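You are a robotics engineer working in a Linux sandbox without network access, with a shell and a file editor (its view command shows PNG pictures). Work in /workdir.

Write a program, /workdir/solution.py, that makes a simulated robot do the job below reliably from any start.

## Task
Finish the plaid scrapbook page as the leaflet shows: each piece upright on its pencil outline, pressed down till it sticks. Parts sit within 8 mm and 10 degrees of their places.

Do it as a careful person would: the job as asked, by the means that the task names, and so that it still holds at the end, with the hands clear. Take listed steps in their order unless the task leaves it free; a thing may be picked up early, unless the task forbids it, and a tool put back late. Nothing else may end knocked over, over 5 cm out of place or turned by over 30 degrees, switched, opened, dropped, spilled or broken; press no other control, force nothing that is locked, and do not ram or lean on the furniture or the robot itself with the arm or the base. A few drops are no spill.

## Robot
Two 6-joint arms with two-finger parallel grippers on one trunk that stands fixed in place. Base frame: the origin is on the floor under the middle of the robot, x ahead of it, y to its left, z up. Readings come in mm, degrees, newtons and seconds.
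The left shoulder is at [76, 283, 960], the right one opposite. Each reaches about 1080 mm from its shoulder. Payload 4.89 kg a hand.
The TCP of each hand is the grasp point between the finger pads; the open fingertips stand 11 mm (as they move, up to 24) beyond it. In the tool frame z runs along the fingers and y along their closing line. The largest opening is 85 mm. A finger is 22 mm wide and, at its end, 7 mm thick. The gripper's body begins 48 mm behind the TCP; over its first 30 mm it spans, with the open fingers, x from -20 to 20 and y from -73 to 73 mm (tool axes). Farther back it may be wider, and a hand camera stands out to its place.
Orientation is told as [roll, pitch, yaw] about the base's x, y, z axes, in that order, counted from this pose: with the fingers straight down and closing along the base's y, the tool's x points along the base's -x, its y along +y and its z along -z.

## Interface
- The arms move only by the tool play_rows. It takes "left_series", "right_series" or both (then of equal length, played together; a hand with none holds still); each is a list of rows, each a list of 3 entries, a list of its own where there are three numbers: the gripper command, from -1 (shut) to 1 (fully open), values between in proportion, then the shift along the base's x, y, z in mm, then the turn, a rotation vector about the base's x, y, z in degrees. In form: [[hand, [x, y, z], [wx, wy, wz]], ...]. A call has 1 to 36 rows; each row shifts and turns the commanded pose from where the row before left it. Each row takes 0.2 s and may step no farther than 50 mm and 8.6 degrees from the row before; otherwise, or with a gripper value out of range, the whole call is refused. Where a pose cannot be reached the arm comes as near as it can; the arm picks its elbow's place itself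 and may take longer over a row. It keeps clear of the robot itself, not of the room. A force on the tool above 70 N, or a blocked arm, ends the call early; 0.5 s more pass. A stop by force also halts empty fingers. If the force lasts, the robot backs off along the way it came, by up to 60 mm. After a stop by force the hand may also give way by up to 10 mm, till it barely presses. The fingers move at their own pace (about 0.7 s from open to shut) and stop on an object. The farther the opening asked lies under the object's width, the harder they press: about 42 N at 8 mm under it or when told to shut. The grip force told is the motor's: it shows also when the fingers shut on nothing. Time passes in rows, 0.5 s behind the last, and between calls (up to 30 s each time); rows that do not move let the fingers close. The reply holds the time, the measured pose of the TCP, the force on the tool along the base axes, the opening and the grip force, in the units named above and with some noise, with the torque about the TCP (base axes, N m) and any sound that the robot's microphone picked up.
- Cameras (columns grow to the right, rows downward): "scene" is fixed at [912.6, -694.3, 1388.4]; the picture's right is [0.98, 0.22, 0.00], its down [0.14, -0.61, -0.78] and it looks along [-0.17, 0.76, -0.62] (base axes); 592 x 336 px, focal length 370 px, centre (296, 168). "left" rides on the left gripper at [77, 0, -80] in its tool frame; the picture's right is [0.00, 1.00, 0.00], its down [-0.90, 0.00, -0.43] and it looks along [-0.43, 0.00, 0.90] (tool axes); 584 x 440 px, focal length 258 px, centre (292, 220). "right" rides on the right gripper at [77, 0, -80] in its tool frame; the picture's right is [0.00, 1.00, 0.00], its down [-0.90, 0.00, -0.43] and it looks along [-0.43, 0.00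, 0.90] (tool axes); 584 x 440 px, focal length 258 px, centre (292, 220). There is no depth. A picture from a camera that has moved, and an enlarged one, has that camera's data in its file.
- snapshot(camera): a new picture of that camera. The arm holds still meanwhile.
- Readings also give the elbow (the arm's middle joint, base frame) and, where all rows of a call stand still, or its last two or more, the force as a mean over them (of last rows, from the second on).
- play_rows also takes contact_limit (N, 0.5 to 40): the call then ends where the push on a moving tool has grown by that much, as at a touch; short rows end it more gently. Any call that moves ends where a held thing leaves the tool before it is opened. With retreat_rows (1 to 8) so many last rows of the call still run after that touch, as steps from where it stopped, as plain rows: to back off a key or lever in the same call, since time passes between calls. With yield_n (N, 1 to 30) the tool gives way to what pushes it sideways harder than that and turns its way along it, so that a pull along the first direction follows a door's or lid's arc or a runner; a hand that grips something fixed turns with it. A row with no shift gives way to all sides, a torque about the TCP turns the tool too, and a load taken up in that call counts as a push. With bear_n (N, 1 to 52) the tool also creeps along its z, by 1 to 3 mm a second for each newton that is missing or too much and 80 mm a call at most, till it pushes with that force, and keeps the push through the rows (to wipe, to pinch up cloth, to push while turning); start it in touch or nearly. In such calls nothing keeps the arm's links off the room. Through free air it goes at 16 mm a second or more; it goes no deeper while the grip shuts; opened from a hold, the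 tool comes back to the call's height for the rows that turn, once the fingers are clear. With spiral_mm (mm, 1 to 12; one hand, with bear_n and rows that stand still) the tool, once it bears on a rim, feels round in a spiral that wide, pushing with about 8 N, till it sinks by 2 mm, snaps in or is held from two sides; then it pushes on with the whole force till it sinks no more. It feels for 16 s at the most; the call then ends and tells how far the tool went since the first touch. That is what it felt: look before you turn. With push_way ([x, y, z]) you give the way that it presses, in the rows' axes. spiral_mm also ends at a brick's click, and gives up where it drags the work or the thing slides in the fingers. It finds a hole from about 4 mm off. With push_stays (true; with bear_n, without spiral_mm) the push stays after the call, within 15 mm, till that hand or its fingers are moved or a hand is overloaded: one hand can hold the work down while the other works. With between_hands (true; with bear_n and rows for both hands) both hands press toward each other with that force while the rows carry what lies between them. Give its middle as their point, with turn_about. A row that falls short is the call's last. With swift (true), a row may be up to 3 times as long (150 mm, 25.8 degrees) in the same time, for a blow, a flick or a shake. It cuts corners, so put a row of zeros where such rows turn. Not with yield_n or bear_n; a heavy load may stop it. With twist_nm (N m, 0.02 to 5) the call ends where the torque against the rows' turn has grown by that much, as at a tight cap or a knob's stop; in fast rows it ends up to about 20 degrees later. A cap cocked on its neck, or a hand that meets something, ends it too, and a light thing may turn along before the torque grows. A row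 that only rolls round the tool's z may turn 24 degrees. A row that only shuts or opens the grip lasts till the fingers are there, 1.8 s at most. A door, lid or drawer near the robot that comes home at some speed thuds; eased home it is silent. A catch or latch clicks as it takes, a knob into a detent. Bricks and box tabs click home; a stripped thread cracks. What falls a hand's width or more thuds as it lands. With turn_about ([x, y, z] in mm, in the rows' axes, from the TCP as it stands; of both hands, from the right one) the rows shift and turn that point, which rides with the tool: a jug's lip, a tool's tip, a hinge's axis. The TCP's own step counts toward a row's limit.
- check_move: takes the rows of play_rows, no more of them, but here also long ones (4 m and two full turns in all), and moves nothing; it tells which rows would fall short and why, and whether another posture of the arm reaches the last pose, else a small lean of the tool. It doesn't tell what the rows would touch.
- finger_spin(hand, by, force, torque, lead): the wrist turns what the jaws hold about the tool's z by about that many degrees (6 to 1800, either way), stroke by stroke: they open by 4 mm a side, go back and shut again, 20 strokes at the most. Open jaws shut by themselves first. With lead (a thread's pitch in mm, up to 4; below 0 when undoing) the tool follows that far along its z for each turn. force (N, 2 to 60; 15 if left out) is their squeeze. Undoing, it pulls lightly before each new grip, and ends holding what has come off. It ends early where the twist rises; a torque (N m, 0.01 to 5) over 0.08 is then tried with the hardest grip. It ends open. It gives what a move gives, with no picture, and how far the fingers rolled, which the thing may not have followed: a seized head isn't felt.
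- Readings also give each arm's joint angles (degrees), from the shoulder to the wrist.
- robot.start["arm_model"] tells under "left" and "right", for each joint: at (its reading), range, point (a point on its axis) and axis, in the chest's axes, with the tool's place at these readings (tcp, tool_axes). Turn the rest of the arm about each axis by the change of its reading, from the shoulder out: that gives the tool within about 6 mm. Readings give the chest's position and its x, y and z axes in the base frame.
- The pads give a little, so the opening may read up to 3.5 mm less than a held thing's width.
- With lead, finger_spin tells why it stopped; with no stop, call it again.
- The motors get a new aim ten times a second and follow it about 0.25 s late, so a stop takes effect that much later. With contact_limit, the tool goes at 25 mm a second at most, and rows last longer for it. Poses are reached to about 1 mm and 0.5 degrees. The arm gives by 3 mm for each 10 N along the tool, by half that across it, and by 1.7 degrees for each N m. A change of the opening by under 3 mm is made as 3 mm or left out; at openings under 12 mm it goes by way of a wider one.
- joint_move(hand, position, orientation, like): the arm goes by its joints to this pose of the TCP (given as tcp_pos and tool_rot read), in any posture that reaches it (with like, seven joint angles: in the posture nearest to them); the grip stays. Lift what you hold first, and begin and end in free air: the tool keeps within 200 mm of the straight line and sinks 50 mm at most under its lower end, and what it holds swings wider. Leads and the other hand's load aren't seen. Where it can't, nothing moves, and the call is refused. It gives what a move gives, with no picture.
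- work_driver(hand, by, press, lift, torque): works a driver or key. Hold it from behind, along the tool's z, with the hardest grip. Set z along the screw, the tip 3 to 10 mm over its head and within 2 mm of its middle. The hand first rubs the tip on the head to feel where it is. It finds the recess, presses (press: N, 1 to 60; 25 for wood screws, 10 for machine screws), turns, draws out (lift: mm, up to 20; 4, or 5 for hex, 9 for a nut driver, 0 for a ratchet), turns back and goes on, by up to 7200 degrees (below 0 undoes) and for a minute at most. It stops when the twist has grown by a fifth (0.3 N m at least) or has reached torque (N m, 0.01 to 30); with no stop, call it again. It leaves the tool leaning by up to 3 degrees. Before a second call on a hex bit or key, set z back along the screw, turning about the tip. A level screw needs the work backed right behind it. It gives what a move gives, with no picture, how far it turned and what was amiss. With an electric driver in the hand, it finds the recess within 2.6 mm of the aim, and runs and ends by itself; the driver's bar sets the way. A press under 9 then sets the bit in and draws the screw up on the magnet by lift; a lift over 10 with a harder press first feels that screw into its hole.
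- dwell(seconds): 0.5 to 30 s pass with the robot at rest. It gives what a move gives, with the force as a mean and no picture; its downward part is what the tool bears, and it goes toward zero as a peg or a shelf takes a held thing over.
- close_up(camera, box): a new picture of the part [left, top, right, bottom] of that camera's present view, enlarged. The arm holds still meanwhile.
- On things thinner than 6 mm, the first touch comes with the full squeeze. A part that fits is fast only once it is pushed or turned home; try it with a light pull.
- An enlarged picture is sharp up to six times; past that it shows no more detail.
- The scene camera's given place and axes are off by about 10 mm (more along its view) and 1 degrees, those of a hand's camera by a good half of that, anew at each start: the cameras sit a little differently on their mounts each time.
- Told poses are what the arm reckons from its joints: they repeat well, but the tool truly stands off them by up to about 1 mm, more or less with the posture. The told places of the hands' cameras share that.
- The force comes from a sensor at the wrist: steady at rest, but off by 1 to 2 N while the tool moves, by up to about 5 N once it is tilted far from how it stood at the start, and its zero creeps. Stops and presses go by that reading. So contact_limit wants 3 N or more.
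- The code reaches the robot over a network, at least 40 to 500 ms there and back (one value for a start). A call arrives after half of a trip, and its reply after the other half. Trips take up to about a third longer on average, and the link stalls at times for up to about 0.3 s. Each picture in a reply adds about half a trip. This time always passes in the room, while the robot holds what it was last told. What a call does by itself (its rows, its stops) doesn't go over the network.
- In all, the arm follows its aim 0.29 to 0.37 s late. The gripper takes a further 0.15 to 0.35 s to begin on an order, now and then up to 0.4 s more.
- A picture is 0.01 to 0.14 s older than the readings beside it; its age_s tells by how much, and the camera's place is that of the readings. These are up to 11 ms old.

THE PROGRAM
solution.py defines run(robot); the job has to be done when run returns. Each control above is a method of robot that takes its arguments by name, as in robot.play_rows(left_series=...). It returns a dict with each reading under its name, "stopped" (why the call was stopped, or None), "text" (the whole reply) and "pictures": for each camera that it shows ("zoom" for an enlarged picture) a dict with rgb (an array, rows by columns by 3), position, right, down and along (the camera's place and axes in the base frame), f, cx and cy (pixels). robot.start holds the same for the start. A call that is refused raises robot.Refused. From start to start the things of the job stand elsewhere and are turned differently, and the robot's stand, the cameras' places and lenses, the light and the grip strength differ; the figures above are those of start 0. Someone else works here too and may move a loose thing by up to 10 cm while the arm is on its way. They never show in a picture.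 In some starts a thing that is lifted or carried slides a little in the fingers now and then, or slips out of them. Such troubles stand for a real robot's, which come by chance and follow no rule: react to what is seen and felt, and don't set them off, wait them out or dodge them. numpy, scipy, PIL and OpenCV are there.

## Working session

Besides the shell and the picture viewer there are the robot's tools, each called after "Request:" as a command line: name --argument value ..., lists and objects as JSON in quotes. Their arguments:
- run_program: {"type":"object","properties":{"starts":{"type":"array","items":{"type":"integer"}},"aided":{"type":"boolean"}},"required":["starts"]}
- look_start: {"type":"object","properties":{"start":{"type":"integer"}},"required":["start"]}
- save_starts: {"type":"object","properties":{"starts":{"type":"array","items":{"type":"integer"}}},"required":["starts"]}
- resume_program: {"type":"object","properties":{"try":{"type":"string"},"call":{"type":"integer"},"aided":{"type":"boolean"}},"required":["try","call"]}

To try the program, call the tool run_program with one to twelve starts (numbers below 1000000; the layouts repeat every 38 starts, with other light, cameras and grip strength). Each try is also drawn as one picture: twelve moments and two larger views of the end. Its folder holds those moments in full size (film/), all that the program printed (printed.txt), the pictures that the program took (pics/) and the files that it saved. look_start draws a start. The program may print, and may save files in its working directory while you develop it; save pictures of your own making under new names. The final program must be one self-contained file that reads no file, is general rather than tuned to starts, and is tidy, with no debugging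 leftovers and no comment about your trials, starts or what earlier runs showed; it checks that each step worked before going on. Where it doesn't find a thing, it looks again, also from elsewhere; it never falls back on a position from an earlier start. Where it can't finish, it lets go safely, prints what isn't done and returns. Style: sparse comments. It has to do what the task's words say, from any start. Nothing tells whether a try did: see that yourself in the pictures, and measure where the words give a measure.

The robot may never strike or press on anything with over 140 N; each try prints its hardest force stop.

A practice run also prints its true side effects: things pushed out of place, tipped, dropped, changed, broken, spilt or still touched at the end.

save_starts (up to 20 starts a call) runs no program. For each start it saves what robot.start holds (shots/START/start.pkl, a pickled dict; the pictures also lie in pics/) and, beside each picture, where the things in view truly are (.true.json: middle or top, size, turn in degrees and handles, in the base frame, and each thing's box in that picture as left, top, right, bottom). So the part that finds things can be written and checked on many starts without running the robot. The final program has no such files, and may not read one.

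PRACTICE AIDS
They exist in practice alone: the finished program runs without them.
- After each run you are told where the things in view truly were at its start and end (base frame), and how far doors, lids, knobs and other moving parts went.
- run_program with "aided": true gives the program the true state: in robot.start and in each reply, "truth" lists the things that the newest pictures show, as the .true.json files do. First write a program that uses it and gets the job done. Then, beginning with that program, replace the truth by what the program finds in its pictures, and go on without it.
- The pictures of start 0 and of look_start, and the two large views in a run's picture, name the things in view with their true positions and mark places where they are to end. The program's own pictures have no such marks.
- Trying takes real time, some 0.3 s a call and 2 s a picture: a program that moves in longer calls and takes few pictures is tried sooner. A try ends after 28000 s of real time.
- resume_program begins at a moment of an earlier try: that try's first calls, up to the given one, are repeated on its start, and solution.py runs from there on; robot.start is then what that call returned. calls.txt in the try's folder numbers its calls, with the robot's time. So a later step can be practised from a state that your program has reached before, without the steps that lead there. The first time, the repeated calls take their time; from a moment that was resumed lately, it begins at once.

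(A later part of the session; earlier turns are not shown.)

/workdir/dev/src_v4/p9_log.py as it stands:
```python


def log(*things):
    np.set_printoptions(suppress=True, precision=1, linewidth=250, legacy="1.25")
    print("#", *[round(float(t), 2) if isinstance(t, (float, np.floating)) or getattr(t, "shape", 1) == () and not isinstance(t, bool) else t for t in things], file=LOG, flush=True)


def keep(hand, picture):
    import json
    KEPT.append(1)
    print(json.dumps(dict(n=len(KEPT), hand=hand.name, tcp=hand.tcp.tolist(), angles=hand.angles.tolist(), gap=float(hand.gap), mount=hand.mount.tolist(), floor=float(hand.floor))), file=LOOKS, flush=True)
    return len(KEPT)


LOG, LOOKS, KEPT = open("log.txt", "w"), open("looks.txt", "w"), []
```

```bash
cd /workdir; ls; ls dev src; cat dev/build.sh; wc -l src/*
```

```text
__pycache__
dev
pics
runs
shots
solution.py
src
start0
dev:
art.py
at1.py
at2.py
base.py
build.sh
cal1.py
drops.py
dropview.py
e1.py
e2.py
e3.py
e4.py
e5.py
e6.py
e7.py
e8.py
e9.py
ik.py
ld.py
moved.py
rigid.py
sol_v1.py
sol_v3.py
sol_v4.py
src_v4
stats.py
t1.py
t10.py
t2.py
t3.py
t4.py
t5.py
t6.py
t7.py
t8.py
t9.py
tile.py
util.py
viz.py
x15.pkl
x7.pkl

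src:
p0_head.py
p1_art.py
p2_see.py
p3_do.py
p8_drop.py
p9_log.py
#!/bin/bash
cd /workdir
base="src/p0_head.py src/p1_art.py src/p2_see.py src/p3_do.py"
if [ "$1" = final ]; then cat $base | grep -v '^ *log(' > solution.py
elif [ "$1" = drop ]; then cat $base src/p9_log.py src/p8_drop.py > solution.py
else cat $base src/p9_log.py > solution.py; fi
python3 -m py_compile solution.py && wc -l solution.py
   53 src/p0_head.py
   99 src/p1_art.py
  359 src/p2_see.py
  537 src/p3_do.py
   43 src/p8_drop.py
   15 src/p9_log.py
 1106 total
```

```bash
cd /workdir; cat src/p0*.py src/p1*.py
```

```text
"""Finish the plaid scrapbook page: lay each piece on its pencil outline and press it down.

Lengths are in mm and angles in degrees. A pose is [x, y, angle] in the base frame;
a stance of a hand is [x, y, z, roll, tilt, yaw].
Heights count from the top of the page, as the hand in use has felt it.
"""
from collections import Counter, namedtuple
from functools import lru_cache
from itertools import product

import cv2
import numpy as np
from scipy.ndimage import gaussian_filter1d
from scipy.optimize import least_squares, minimize
from scipy.spatial.transform import Rotation

CAMERA = 77, 0, -80  # in the tool frame
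HALF_PAGE, THICKNESS = 152.5, 5
ON_MAT, ON_PAGE, ON_BLOCK = 3.5, 5, 10.5  # the top of a piece that lies there
GRIP_DEPTH = 4  # keeps the fingers off the sticky underside
CARRY, HOVER = 22, 9
PEEL = 8
PRESS_FORCE = 25
ATTEMPTS = 6
WEAK_MATCH, FAIR_MATCH, GOOD_MATCH = .4, .5, .65

# The leaflet's steps: each piece's outline as (x, y, angle) from the middle of the page.
STEPS = [
    [("tree snapshot", -113, 88, 5), ("wreath snapshot", -43, 80, -4)],
    [("bell", 120, 4, 0), ("striped ornament", 72, -55, 0), ("bauble", 22, 7.5, 0)],
    [("bow", 22, 59, 0), ("bow", 72, -4, 0), ("bow", 120, 51, 0)],
    [("banner", -77, 8, 0)],
    [("letter Y", -20, -38, 0), ("letter L", -57, -38, 0), ("letter U", -94, -38, 0), ("letter J", -131, -38, 0)],
    [("disc", 12, -115, 0), ("disc", 118, -115, 0), ("tag", -88, -106, 3)],
]
SLOTS = [slot for step in STEPS for slot in step]

# Where a piece can be pinched, best first: (x, y, direction of closing, width).
GRIPS = {
    "tree snapshot": [(0, y, 0, 57) for y in (8, -12, 0, 24, -26)],
    "wreath snapshot": [(0, y, 0, 57) for y in (10, -12, 0, 24, -26)],
    "bauble": [(0, 3, 0, 42), (0, 0, 90, 66), (0, 9, 0, 42), (0, -3, 0, 42)],
    "striped ornament": [(0, 1, 0, 42), (0, 12, 0, 42), (0, 0, 90, 66), (0, -10, 0, 41)],
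    "bell": [(0, -19, 0, 42), (0, 0, 90, 58)],
    "bow": [(0, 3, 0, 38), (0, 0, 90, 21)],
    "banner": [(x, 0, 90, 26) for x in (0, -25, 25, -45, 45)],
    "disc": [(0, 0, a, 34) for a in (0, 90, 45, 135, 22, 68, 112, 158)],
    "tag": [(x, 0, 90, 44) for x in (0, -18, 25, 12, -26)],
    **{"letter " + c: [(0, 0, 90, 38), (0, 0, 0, 29), (0, 12, 0, 29), (0, -12, 0, 29), (9, 0, 90, 38), (-9, 0, 90, 38)]
       for c in "JULY"},
}


def spin(deg):
    c, s = np.cos(np.radians(deg)), np.sin(np.radians(deg))
    return np.array([[c, -s], [s, c]])


def poly(*numbers):
    return np.reshape(numbers, (-1, 2)).astype(float)


def mirrored(*numbers):
    half = poly(*numbers)
    return np.vstack([half, half[::-1] * [-1, 1]])


def box(x0, y0, x1, y1):
    return poly(x0, y0, x1, y0, x1, y1, x0, y1)


def circle(x, y, r):
    return np.array([spin(a)[:, 0] * r + [x, y] for a in range(0, 360, 10)])


def stroke(x0, y0, x1, y1, width):
    side = np.array([y0 - y1, x1 - x0]) * width / 2 / np.hypot(x1 - x0, y1 - y0)
    return poly(x0, y0, x1, y1, x1, y1, x0, y0) + np.outer([1, 1, -1, -1], side)


def snowflake(y, size):
    spoke = stroke(0, 0, 0, 1, .23), stroke(0, .42, .29, .7, .21), stroke(0, .42, -.29, .7, .21)
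    return [p @ spin(a) * size + [0, y] for a in range(0, 360, 60) for p in spoke]


def script(base, width, *stems):
    return [stroke(x, base, x + .2 * h, base + h, width) for x, h in poly(*stems)]


RED, GREEN, WHITE, LIME = (186, 50, 52), (50, 115, 60), (228, 223, 208), (138, 188, 70)
BLUE, KRAFT, CREAM, DARK = (70, 103, 142), (218, 172, 100), (228, 215, 180), (45, 40, 36)
FIR, FLOOR, GOLD, RUST, GREY = (48, 66, 34), (58, 38, 27), (135, 98, 46), (135, 68, 42), (118, 110, 98)
TILE = mirrored(10.5, 19, 13.3, 17.8, 14.5, 15, 14.5, -15, 13.3, -17.8, 10.5, -19)
FRAME, MOUNT, PHOTO = box(-28.5, -41, 28.5, 41), box(-25.5, -38, 25.5, 38), box(-23.3, -35.6, 23.3, 35.6)

# Each piece from above in mm, as layers of (colour, polygons); the first polygon is its outline.
ART = {
    "tree snapshot": [
        (RED, FRAME), (WHITE, MOUNT), (GOLD, PHOTO), (FLOOR, box(-23.3, -35.6, 23.3, -17.6)),
        (FIR, poly(0, 31, 15, -18, -14, -18), box(6, -29, 17, -16)),
        (BLUE, box(-1.5, -31, 6.5, -21)), (RED, box(-3, -21, 4.5, -11))],
    "wreath snapshot": [
        (GREEN, FRAME), (WHITE, MOUNT), (RUST, PHOTO), (GOLD, box(-23.3, -17.6, 23.3, 0)),
        (FLOOR, box(-23.3, -35.6, 23.3, -17.6)), (FIR, circle(0, 8.5, 9)), (RUST, circle(0, 8.5, 4.2)),
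        (GREEN, box(2.5, -27, 11, -17), box(-16, -24, -9, -15)), (BLUE, box(-7, -19, 2.5, -9)),
        (RED, box(-11, -29.5, -4, -21))],
    "bauble": [
        (GREEN, mirrored(5.7, 33, 6.1, 23.3, 12, 19, 17, 13.8, 20, 8.3, 21, 3, 20, -2.6, 16.6, -8,
                         11, -13, 6, -17, 3, -22.5, .3, -33)),
        (DARK, box(-6, 23.3, 6, 33)), ((115, 165, 72), circle(0, 2.9, 11.8)), (WHITE, *snowflake(2.9, 9.9))],
    "striped ornament": [
        (RED, mirrored(7.8, 33, 8.3, 23.3, 15, 21.8, 19, 19, 21, 14, 20.8, 10, 18.5, 5.5, 15, 3.5, 14, 1,
                       15.5, -2, 19, -4.5, 20.6, -8.5, 20.4, -13, 17.5, -18, 12, -21.5, 0, -33)),
        (DARK, box(-8.3, 23.3, 8.3, 33)), (WHITE, box(-21, 5.2, 21, 19.3), box(-21, -18, 21, -4.4)),
        (GREEN, *[box(-15, y, 15, y + .8) for y in (9.6, -13.8)],
         *[circle(x, y, 1.3) for x in (-10.7, -2, 6.6) for y in (13.2, -10.2)])],
    "bell": [
        (LIME, mirrored(1.5, 29, 3, 27, 3.4, 23, 8.5, 18, 11.5, 11, 13, 0, 14.5, -8, 17.5, -14, 20.5, -18.5,
                        21, -21.5, 19, -23, 5.2, -23.4, 4.6, -27, 2, -29)),
        (RUST, box(-4, 23, 4, 29)), (FIR, box(-6, -29, 6, -23.4)),
        (WHITE, box(-11, -11, 11, -10.2), *[circle(x, -7.6, 1.3) for x in (-8, -1.7, 4.6, 11)])],
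    "bow": [
        (RED, mirrored(3.5, 6, 9, 9, 14.5, 11, 17.5, 10.3, 18.9, 5, 18.5, 1.5, 15.7, -3, 12, -3, 11.6, -5,
                       12.8, -6.2, 12.6, -8.6, 9.8, -11, 6.8, -10, 3, -4, 1, -3.3)),
        ((135, 42, 42), box(-3.4, -3.3, 3.4, 6)), (WHITE, stroke(4.5, 2, 13.5, 5.7, 1), stroke(-4.5, 2, -13.5, 5.7, 1))],
    "banner": [
        (CREAM, mirrored(62, 13, 54.2, 0, 62, -13)),
        ((160, 42, 45), stroke(-41.5, 0, -38, 6.3, 2.6), box(-43, -5, -40, 1), box(-38, 4, -34, 6.5),
         box(-42, -6.6, 26, -5.2), box(31, -6.6, 43, -5.2), box(0, 1, 10, 2.3), box(14, 1, 20, 2.3),
         box(-10.6, -5, -8.2, 2.6), box(24.2, -5, 26.6, 2.6), box(-21, -.3, -18.3, 2.3), box(37, 1, 43, 2.3),
         circle(-15.4, 4.5, 1.5), circle(33.7, 4.5, 1.5), circle(-13, -4, 1.3), circle(22, -4, 1.3),
         *script(-6.6, 2.6, -33.8, 12.3, -29, 9, -24.6, 9, -17.6, 9, -6.2, 11.6, -1.4, 9, 3.3, 9, 8.1, 9,
                 12.4, 8, 17.7, 9, 31.5, 9, 36.2, 9, 40.7, 9))],
    "letter J": [
        (RED, TILE), (WHITE, box(-4, 8.6, 5, 13.5), poly(-1.8, 9, 3.4, 9, 3.4, -7.6, -.4, -13.4, -4.8, -13.2, -1.8, -7.6))],
    "letter U": [
        (GREEN, TILE), (WHITE, mirrored(0, -7.8, 2.8, -6.8, 3.9, -4, 3.9, 8.6, 1.6, 8.6, 1.6, 13.5, 11.2, 13.5,
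                                        11.2, 8.6, 9, 8.6, 9, -5, 7.2, -10, 4, -12.7, 0, -13.5))],
    "letter L": [
        (RED, TILE), (WHITE, box(-10.6, 8.6, 1.2, 13.5), box(-7.4, -9, -2, 9), box(-10.6, -13.5, 11, -8.6),
                      box(5.2, -9, 11, -3.6))],
    "letter Y": [
        (GREEN, TILE), (WHITE, mirrored(0, 2.7, 3, 8.6, 1.4, 8.6, 1.4, 13.5, 11, 13.5, 11, 8.6, 9, 8.6, 2.4, -2.3,
                                        2.4, -8.7, 5.1, -8.7, 5.1, -13.5))],
    "disc": [(BLUE, circle(0, 0, 17)), (WHITE, *snowflake(0, 14.3))],
    "tag": [
        (KRAFT, poly(-42, 12, -32, 22, 42, 22, 42, -22, -32, -22, -42, -12)), (RED, circle(-34.2, 0, 3.6)),
        (FLOOR, *[box(-25, y - .15, 36, y + .15) for y in (-2, -8.7, -15.4)], box(11.5, 6.7, 22, 8),
         stroke(-10.3, 4.5, -7.8, 16, 2), stroke(6, 4, 7.9, 13, 2), stroke(13, 8, 17.5, 14.5, 2),
         box(13, 15, 24.5, 16.2), box(22, 8, 24.4, 12.5), box(-14, 4.3, -11, 7.5),
         *script(6.7, 2, -6.6, 6.4, -3.4, 6.4, 0, 9, 3.4, 6.4))],
}
```

```bash
cd /workdir; cat src/p2*.py
```

```text
# top: the height of the middle of its face; lean: a rotation vector about the base's x and y.
Piece = namedtuple("Piece", "kind pose top lean score", defaults=((0, 0), 1))
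Grasp = namedtuple("Grasp", "x y closing width flip tilt depth")
Plan = namedtuple("Plan", "cost hand piece grasp opening tight")


class Trouble(Exception):
    """A step did not work."""


def wrap(deg, period=360):
    return (deg + period / 2) % period - period / 2


def placed(pose, points):
    return points @ spin(pose[2]).T + pose[:2]


def compose(pose, inner):
    return np.r_[placed(pose, np.asarray(inner[:2])), pose[2] + inner[2]]


def relative(pose, other):
    return np.r_[(other[:2] - pose[:2]) @ spin(pose[2]), wrap(other[2] - pose[2])]


def grid(half_x, half_y, res):
    x, y = (np.arange(-(h // res), h // res + 1) * res for h in (half_x, half_y))
    return np.stack(np.meshgrid(x, y), -1)


def outline(kind):
    return ART[kind][0][1]


def symmetry(kind):
    return 60 if kind == "disc" else 360


def frame(piece):
    return Rotation.from_rotvec([*piece.lean, 0], degrees=True) * Rotation.from_euler("z", piece.pose[2], degrees=True)


def on_face(piece, points):
    """Where points of a piece's face are in space."""
    return points @ frame(piece).as_matrix()[:, :2].T + [*piece.pose[:2], piece.top]


def footprint(piece):
    return on_face(piece, outline(piece.kind))[:, :2]


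def block_under(piece):
    return placed(piece.pose, .45 * box(*outline(piece.kind).min(0), *outline(piece.kind).max(0)))


def rim(polygon):
    return np.vstack([np.linspace(a, b, int(np.linalg.norm(b - a)) + 1, endpoint=False)
                      for a, b in zip(polygon, np.roll(polygon, -1, 0))])


def clearance(points, polygon):
    polygon = np.float32(polygon)
    return min((-cv2.pointPolygonTest(polygon, (float(x), float(y)), True) for x, y in points), default=np.inf)


def blurred(image, sigma):
    return cv2.GaussianBlur(image, (0, 0), sigma)


def colours(rgb):
    """Two hues and a brightness on a log scale, so that light and colour cast only add to them."""
    mix = np.float32([[1, -1, 0], [.4, .4, -.8], [.25, .3, .15]])
    return np.log(np.float32(rgb) + 15) @ mix.T


def tip_length(gap):
    """How far the fingertips stand beyond the TCP at an opening."""
    return np.sqrt(57.5 ** 2 - (gap / 2 - 5.5) ** 2) - 33


class View:
    """A hand camera's picture, with the camera's place corrected by the error of its mount."""

    def __init__(self, picture, tcp, tool, gap, mount, floor):
        self.picture = picture
        self.centre = np.array([picture["cx"], picture["cy"]]) - .5
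        self.aim(mount, floor)
        self.layers = {"colour": colours(picture["rgb"])}
        self.free = np.float32(self.past_fingers(tcp - [0, 0, floor], tool, gap))

    def aim(self, mount, floor):
        axes = np.array([self.picture[k] for k in ("right", "down", "along")]).T
        self.position = self.picture["position"] + axes @ mount[:3] - [0, 0, floor]
        self.axes = axes @ Rotation.from_rotvec(mount[3:], degrees=True).as_matrix()

    def rays(self, pixels):
        flat = (pixels - self.centre) / self.picture["f"]
        return np.concatenate([flat, np.ones_like(flat[..., :1])], -1) @ self.axes.T

    def past_fingers(self, tcp, tool, gap):
        rows, columns = self.picture["rgb"].shape[:2]
        dx, dy, dz = np.moveaxis(self.rays(np.indices((columns, rows)).T) @ tool, -1, 0)
        x, y, z = (self.position - tcp) @ tool
        inward, tip = np.maximum(-dx, 1e-6), tip_length(gap)
        enters = z + dz * (x - 13) / inward
        leaves = np.minimum((x + 12) / inward, (tip - z) / dz)
        return (enters > tip + 2) | (abs(y + leaves * dy) < gap / 2) & (enters > -25)

    def pixels(self, xy, z):
        seen = (xy - self.position[:2]) @ self.axes[:2] + (z - self.position[2]) * self.axes[2]
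        return self.centre + self.picture["f"] * seen[..., :2] / np.maximum(seen[..., 2:], 1)

    def ground(self, pixels):
        rays = self.rays(pixels)
        return self.position[:2] - rays[..., :2] * self.position[2] / rays[..., 2:]

    def hide(self, polygon, z):
        shape = np.int32(self.pixels(polygon, z))
        cv2.fillPoly(self.free, [shape], 0)
        cv2.polylines(self.free, [shape], True, 0, int(self.scale(8)) + 1)

    def scale(self, mm):
        return mm * self.picture["f"] / self.position[2]

    def layer(self, name):
        """The colours, or as "detail" what is left of them without the soft shadows."""
        if name not in self.layers:
            colour, free, size = self.layers["colour"], self.free[..., None], self.scale(7)
            light = blurred(colour * free, size) / (blurred(self.free, size)[..., None] + 1e-3)
            self.layers[name] = blurred((colour - light) * free, self.scale(.6))
        return self.layers[name]

    def sample(self, xy, z=0, layer="colour", smooth=0):
        where = np.float32(self.pixels(xy, z))
        image = blurred(self.layer(layer), self.scale(smooth)) if smooth else self.layer(layer)
        values = cv2.remap(image, where, None, cv2.INTER_LINEAR)
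        return values, cv2.remap(self.free, where, None, cv2.INTER_LINEAR) > .99


class Pattern:
    """How a flat thing looks: values and their weights on a grid in its own frame."""

    def __init__(self, values, weights, res, layer="colour"):
        self.values, self.weights, self.res, self.layer = values, weights, res, layer
        self.middle = (np.array(values.shape[1::-1]) - 1) / 2
        self.points = grid(*(self.middle + .5) * res, res)
        x, y = self.points.reshape(-1, 2).T
        self.terms = np.array([[channel, channel, np.ones_like(x), x, y] for channel in values.reshape(-1, 3).T])

    def turned(self, angle, res):
        corners = self.points[[0, -1], 0] @ spin(angle).T
        where = np.float32(grid(*abs(corners).max(0), res) @ spin(angle) / self.res + self.middle)
        soft = blurred(self.values, .4 * res / self.res)
        return (cv2.remap(soft, where, None, cv2.INTER_LINEAR, borderMode=cv2.BORDER_REPLICATE),
                cv2.remap(self.weights, where, None, cv2.INTER_NEAREST))

    def candidates(self, view, around, reach, angles, z, res, count):
        """The best distinct poses, from a coarse search within reach of a place."""
        points = grid(*np.add(reach, np.hypot(*self.middle) * self.res + res), res)
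        image, seen = view.sample(placed(around, points), z, self.layer, .35 * res)
        if not seen.any():
            return []
        image[~seen] = np.median(image[seen], 0)
        image += np.random.default_rng(0).normal(0, .02, image.shape)
        peaks = []
        for angle in angles:
            values, weights = self.turned(angle, res)
            scores = np.nan_to_num(cv2.matchTemplate(image, values, cv2.TM_CCOEFF_NORMED, mask=weights))
            inner = points[len(values) // 2:, values.shape[1] // 2:]
            for row, column in np.argwhere((scores == cv2.dilate(scores, np.ones((7, 7)))) & (scores > .2)):
                peaks.append((scores[row, column], *inner[row, column], angle))
        found = []
        for _, *pose in sorted(peaks, reverse=True):
            if len(found) < count and all((abs(relative(np.array(pose), f)) > (10, 10, 35)).any() for f in found):
                found.append(np.array(pose))
        return [compose(around, pose) for pose in found]

    def score(self, view, piece):
        """Correlation with a view, leaving out any even slope of the light."""
        points = on_face(piece, self.points)
        values, seen = view.sample(points[..., :2], points[..., 2:], self.layer)
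        weights = (self.weights * seen[..., None]).reshape(-1, 3)
        if weights[:, 0].sum() < min(.65 * self.weights[..., 0].sum(), 2000 / self.res ** 2):
            return 0
        values, products = values.reshape(-1, 3), 0
        for channel in range(3):
            self.terms[channel, 0] = values[:, channel]
            sums = (self.terms[channel] * weights[:, channel]) @ self.terms[channel].T
            products += sums[:2, :2] - sums[:2, 2:] @ np.linalg.solve(sums[2:, 2:] + 1e-6 * np.eye(3), sums[2:, :2])
        return products[0, 1] / np.sqrt(products[0, 0] * products[1, 1] + 1e-9)

    def fit(self, views, guess, in_space=False):
        """The best match near a guess; in space, its height and lean are fitted too."""
        start = np.r_[guess.pose, guess.top, guess.lean]
        steps = np.diag([1.5, 1.5, 2, 2, 8, 8][:6 if in_space else 3])

        def piece(q):
            q = np.r_[q, start[len(q):]]
            return guess._replace(pose=q[:3], top=q[3], lean=q[4:])

        first = start[:len(steps)]
        options = {"initial_simplex": np.vstack([first, first + steps]), "xatol": .1, "fatol": 1e-3, "maxfev": 600}
        best = minimize(lambda q: -np.mean([self.score(view, piece(q)) for view in views]), first,
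                        method="Nelder-Mead", options=options)
        return piece(best.x)._replace(score=-best.fun)


@lru_cache(maxsize=None)
def drawing(kind, on_mat, res):
    """A piece's pattern. The brightness around it is only known on the mat."""
    points = grid(*outline(kind).max(0) + 3 + res, res)
    fine = 5
    canvas = np.full((len(points) * fine, points.shape[1] * fine, 3), GREY, np.uint8)
    for colour, *polygons in ART[kind]:
        for polygon in polygons:
            corners = ((polygon - points[0, 0]) / res * fine + fine // 2) * 16
            cv2.fillPoly(canvas, [np.int32(corners)], colour, shift=4)
    inside = np.array([[-clearance([p], outline(kind)) for p in row] for row in points])
    canvas[cv2.resize(inside, canvas.shape[1::-1]) < 0] = GREY
    image = cv2.resize(blurred(canvas, .3 * fine), points.shape[1::-1], interpolation=cv2.INTER_AREA)
    weights = np.stack([inside > -3, inside > -3, inside > (-3 if on_mat else res)], -1)
    return Pattern(colours(image), np.float32(weights), res)


def spot_page(view, heights=range(-120, 121, 15)):
    """A bright square with a dark border, at any turn and table height: its pose and height."""
    below = np.r_[view.position[:2], 0]
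    points, square = grid(600, 600, 4), grid(232, 232, 4)
    templates = []
    for angle in range(-87, 1, 3):
        bright = np.float32(abs(square @ spin(angle)).max(-1) < HALF_PAGE)
        templates.append((angle, blurred(bright, .6) - blurred(bright, 2)))
    best = (-np.inf,)
    for z in heights:
        image, seen = view.sample(placed(below, points), z, "detail", 1.5)
        for angle, template in templates:
            scores = cv2.matchTemplate(np.clip(image[..., 2], -.1, .1) * seen, template, cv2.TM_CCORR)
            _, score, _, (column, row) = cv2.minMaxLoc(scores)
            best = max(best, (score, *points[row + len(square) // 2, column + len(square) // 2], angle, z))
    return compose(below, best[1:4]), best[4]


def page_edges(view, page, reach):
    """Pixels on the page's edges, with the outward direction of each in the page's frame."""
    across, along = np.arange(-reach - 4, reach + 4, .25), np.linspace(-14, 14, 15)
    pixels, normals = [], []
    for side, middle in product(range(0, 360, 90), np.linspace(-132, 132, 9)):
        edge = compose(page, [0, 0, side])
        values, seen = view.sample(placed(edge, np.stack(np.meshgrid(across + HALF_PAGE, along + middle), -1)))
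        profile = np.median(values[..., 2], 0)
        fall = -gaussian_filter1d(profile, 3, order=1)
        i = 16 + np.argmax(fall[16:-16])
        if seen.all() and profile[i - 12] - profile[i + 12] > .12 and fall[i] > max(fall[i - 1], fall[i + 1]):
            shift = (fall[i - 1] - fall[i + 1]) / (fall[i - 1] - 2 * fall[i] + fall[i + 1]) / 8
            pixels.append(view.pixels(placed(edge, np.array([HALF_PAGE + across[i] + shift, middle])), 0))
            normals.append(spin(side)[:, 0])
    return np.reshape(pixels, (-1, 2)), np.reshape(normals, (-1, 2))


def fit_page(views, page, floor, mount, spreads, reaches):
    """Adjust page pose, page height and camera mount to the page's edges in the views.

    The spreads tell how far the height, the mount's shift and its turn may be off.
    """
    start = np.r_[page, floor, mount, 0]
    prior = np.r_[0, 0, 0, .3 / np.repeat(spreads, (1, 3, 3)), .3]

    def misses(q):
        out = []
        for view, (pixels, normals) in zip(views, edges):
            view.aim(q[4:10], q[3])
            inside = (view.ground(pixels) - q[:2]) @ spin(q[2])
            out.append((inside * normals).sum(1) - HALF_PAGE - q[10] / view.scale(1))
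        return np.concatenate(out)

    q = start
    for reach in reaches:
        for view in views:
            view.aim(q[4:10], q[3])
        edges = [page_edges(view, q[:3], reach) for view in views]
        q = least_squares(lambda q: np.r_[misses(q), (q - start) * prior], q, loss="cauchy", f_scale=.6).x
    good = np.vstack([normals for _, normals in edges])[abs(misses(q)) < 1.2]
    if len(good) < 10 * len(views) or abs(good).sum(0).min() < 3:
        raise Trouble("the page's edges are not where they seemed to be")
    return q[:3], q[3], q[4:10]


def page_pattern(views, page, res):
    points = grid(HALF_PAGE + 6, HALF_PAGE + 6, res)
    total, weight = 0, 1e-6
    for view in views:
        values, seen = view.sample(placed(page, points), 0, "detail", .3 * res)
        total, weight = total + values * seen[..., None], weight + seen[..., None]
    return Pattern(np.float32(total / weight), np.float32(np.repeat(weight > .5, 3, -1)), res, "detail")


def upright_page(views, page):
    """The page's pose, turned so that the leaflet's layout falls on the pencil lines."""
    pencil = np.vstack([placed(np.array(place), rim(outline(kind) * .94)) for step in STEPS for kind, *place in step])
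    darkness = []
    for turn in range(0, 360, 90):
        samples = [view.sample(placed(compose(page, [0, 0, turn]), pencil)[None], 0, "detail") for view in views]
        darkness.append(-np.concatenate([values[seen][:, 2] for values, seen in samples]).mean())
    second, best = np.sort(darkness)[-2:]
    if best < max(2 * second, .01):
        raise Trouble("the pencil outlines don't show")
    return compose(page, [0, 0, 90 * np.argmax(darkness)])


def matches(guess, view, reach, turn, on_mat, res, count):
    """Places in a view that look like a piece, within a reach and a turn of a guess."""
    pattern, period = drawing(guess.kind, on_mat, 1), symmetry(guess.kind)
    step = min(15, 500 / outline(guess.kind).max())
    turn = min(turn, period / 2)
    angles = np.linspace(-turn, turn, 2 * int(np.ceil(turn / step)) + 1)
    found = [pattern.fit([view], guess._replace(pose=pose))
             for pose in pattern.candidates(view, guess.pose, reach, angles, guess.top, res, count)]
    for piece in found:
        piece.pose[2] = guess.pose[2] + wrap(piece.pose[2] - guess.pose[2], period)
    return found


def best_match(guess, view, reach, turn, least=FAIR_MATCH, grounds=(False,)):
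    found = [piece for on_mat in grounds for piece in matches(guess, view, (reach, reach), turn, on_mat, 1.5, 2)]
    piece = max(found, key=lambda p: p.score, default=None)
    if piece is None or piece.score < least:
        raise Trouble("it isn't where it should be")
    return piece


def piece_in_space(guess, views):
    """A piece's place, height and lean from views on different sides of it."""
    sights, places = [], []
    for view in views:
        seen = best_match(guess, view, 25, 30, WEAK_MATCH, (True, False))
        slant = (view.position[:2] - seen.pose[:2]) / (view.position[2] - guess.top)
        sights.append(np.c_[np.eye(2), -slant])
        places.append(seen.pose[:2])
    x, y, rise = np.linalg.lstsq(np.vstack(sights), np.concatenate(places), rcond=None)[0]
    piece = seen._replace(pose=np.array([x, y, seen.pose[2]]), top=guess.top + rise)
    for _ in range(2):
        piece = drawing(guess.kind, False, 1).fit(views, piece, in_space=True)
    return piece


def sort_out(found, wanted, known):
    """Give each wanted piece the best of the matches that no other piece explains."""
    chosen = []
    for piece in sorted(found, key=lambda p: -p.score):
        same_place = any(np.hypot(*(piece.pose - other.pose)[:2]) < 8
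                         for other in chosen + [other for other in known if other.kind == piece.kind])
        on_another = any(clearance([piece.pose[:2]], footprint(other)) < 3 for other in chosen + known)
        if (piece.score >= (.7 if on_another else FAIR_MATCH) and not same_place
                and sum(other.kind == piece.kind for other in chosen) < wanted[piece.kind]):
            chosen.append(piece)
    return chosen
```

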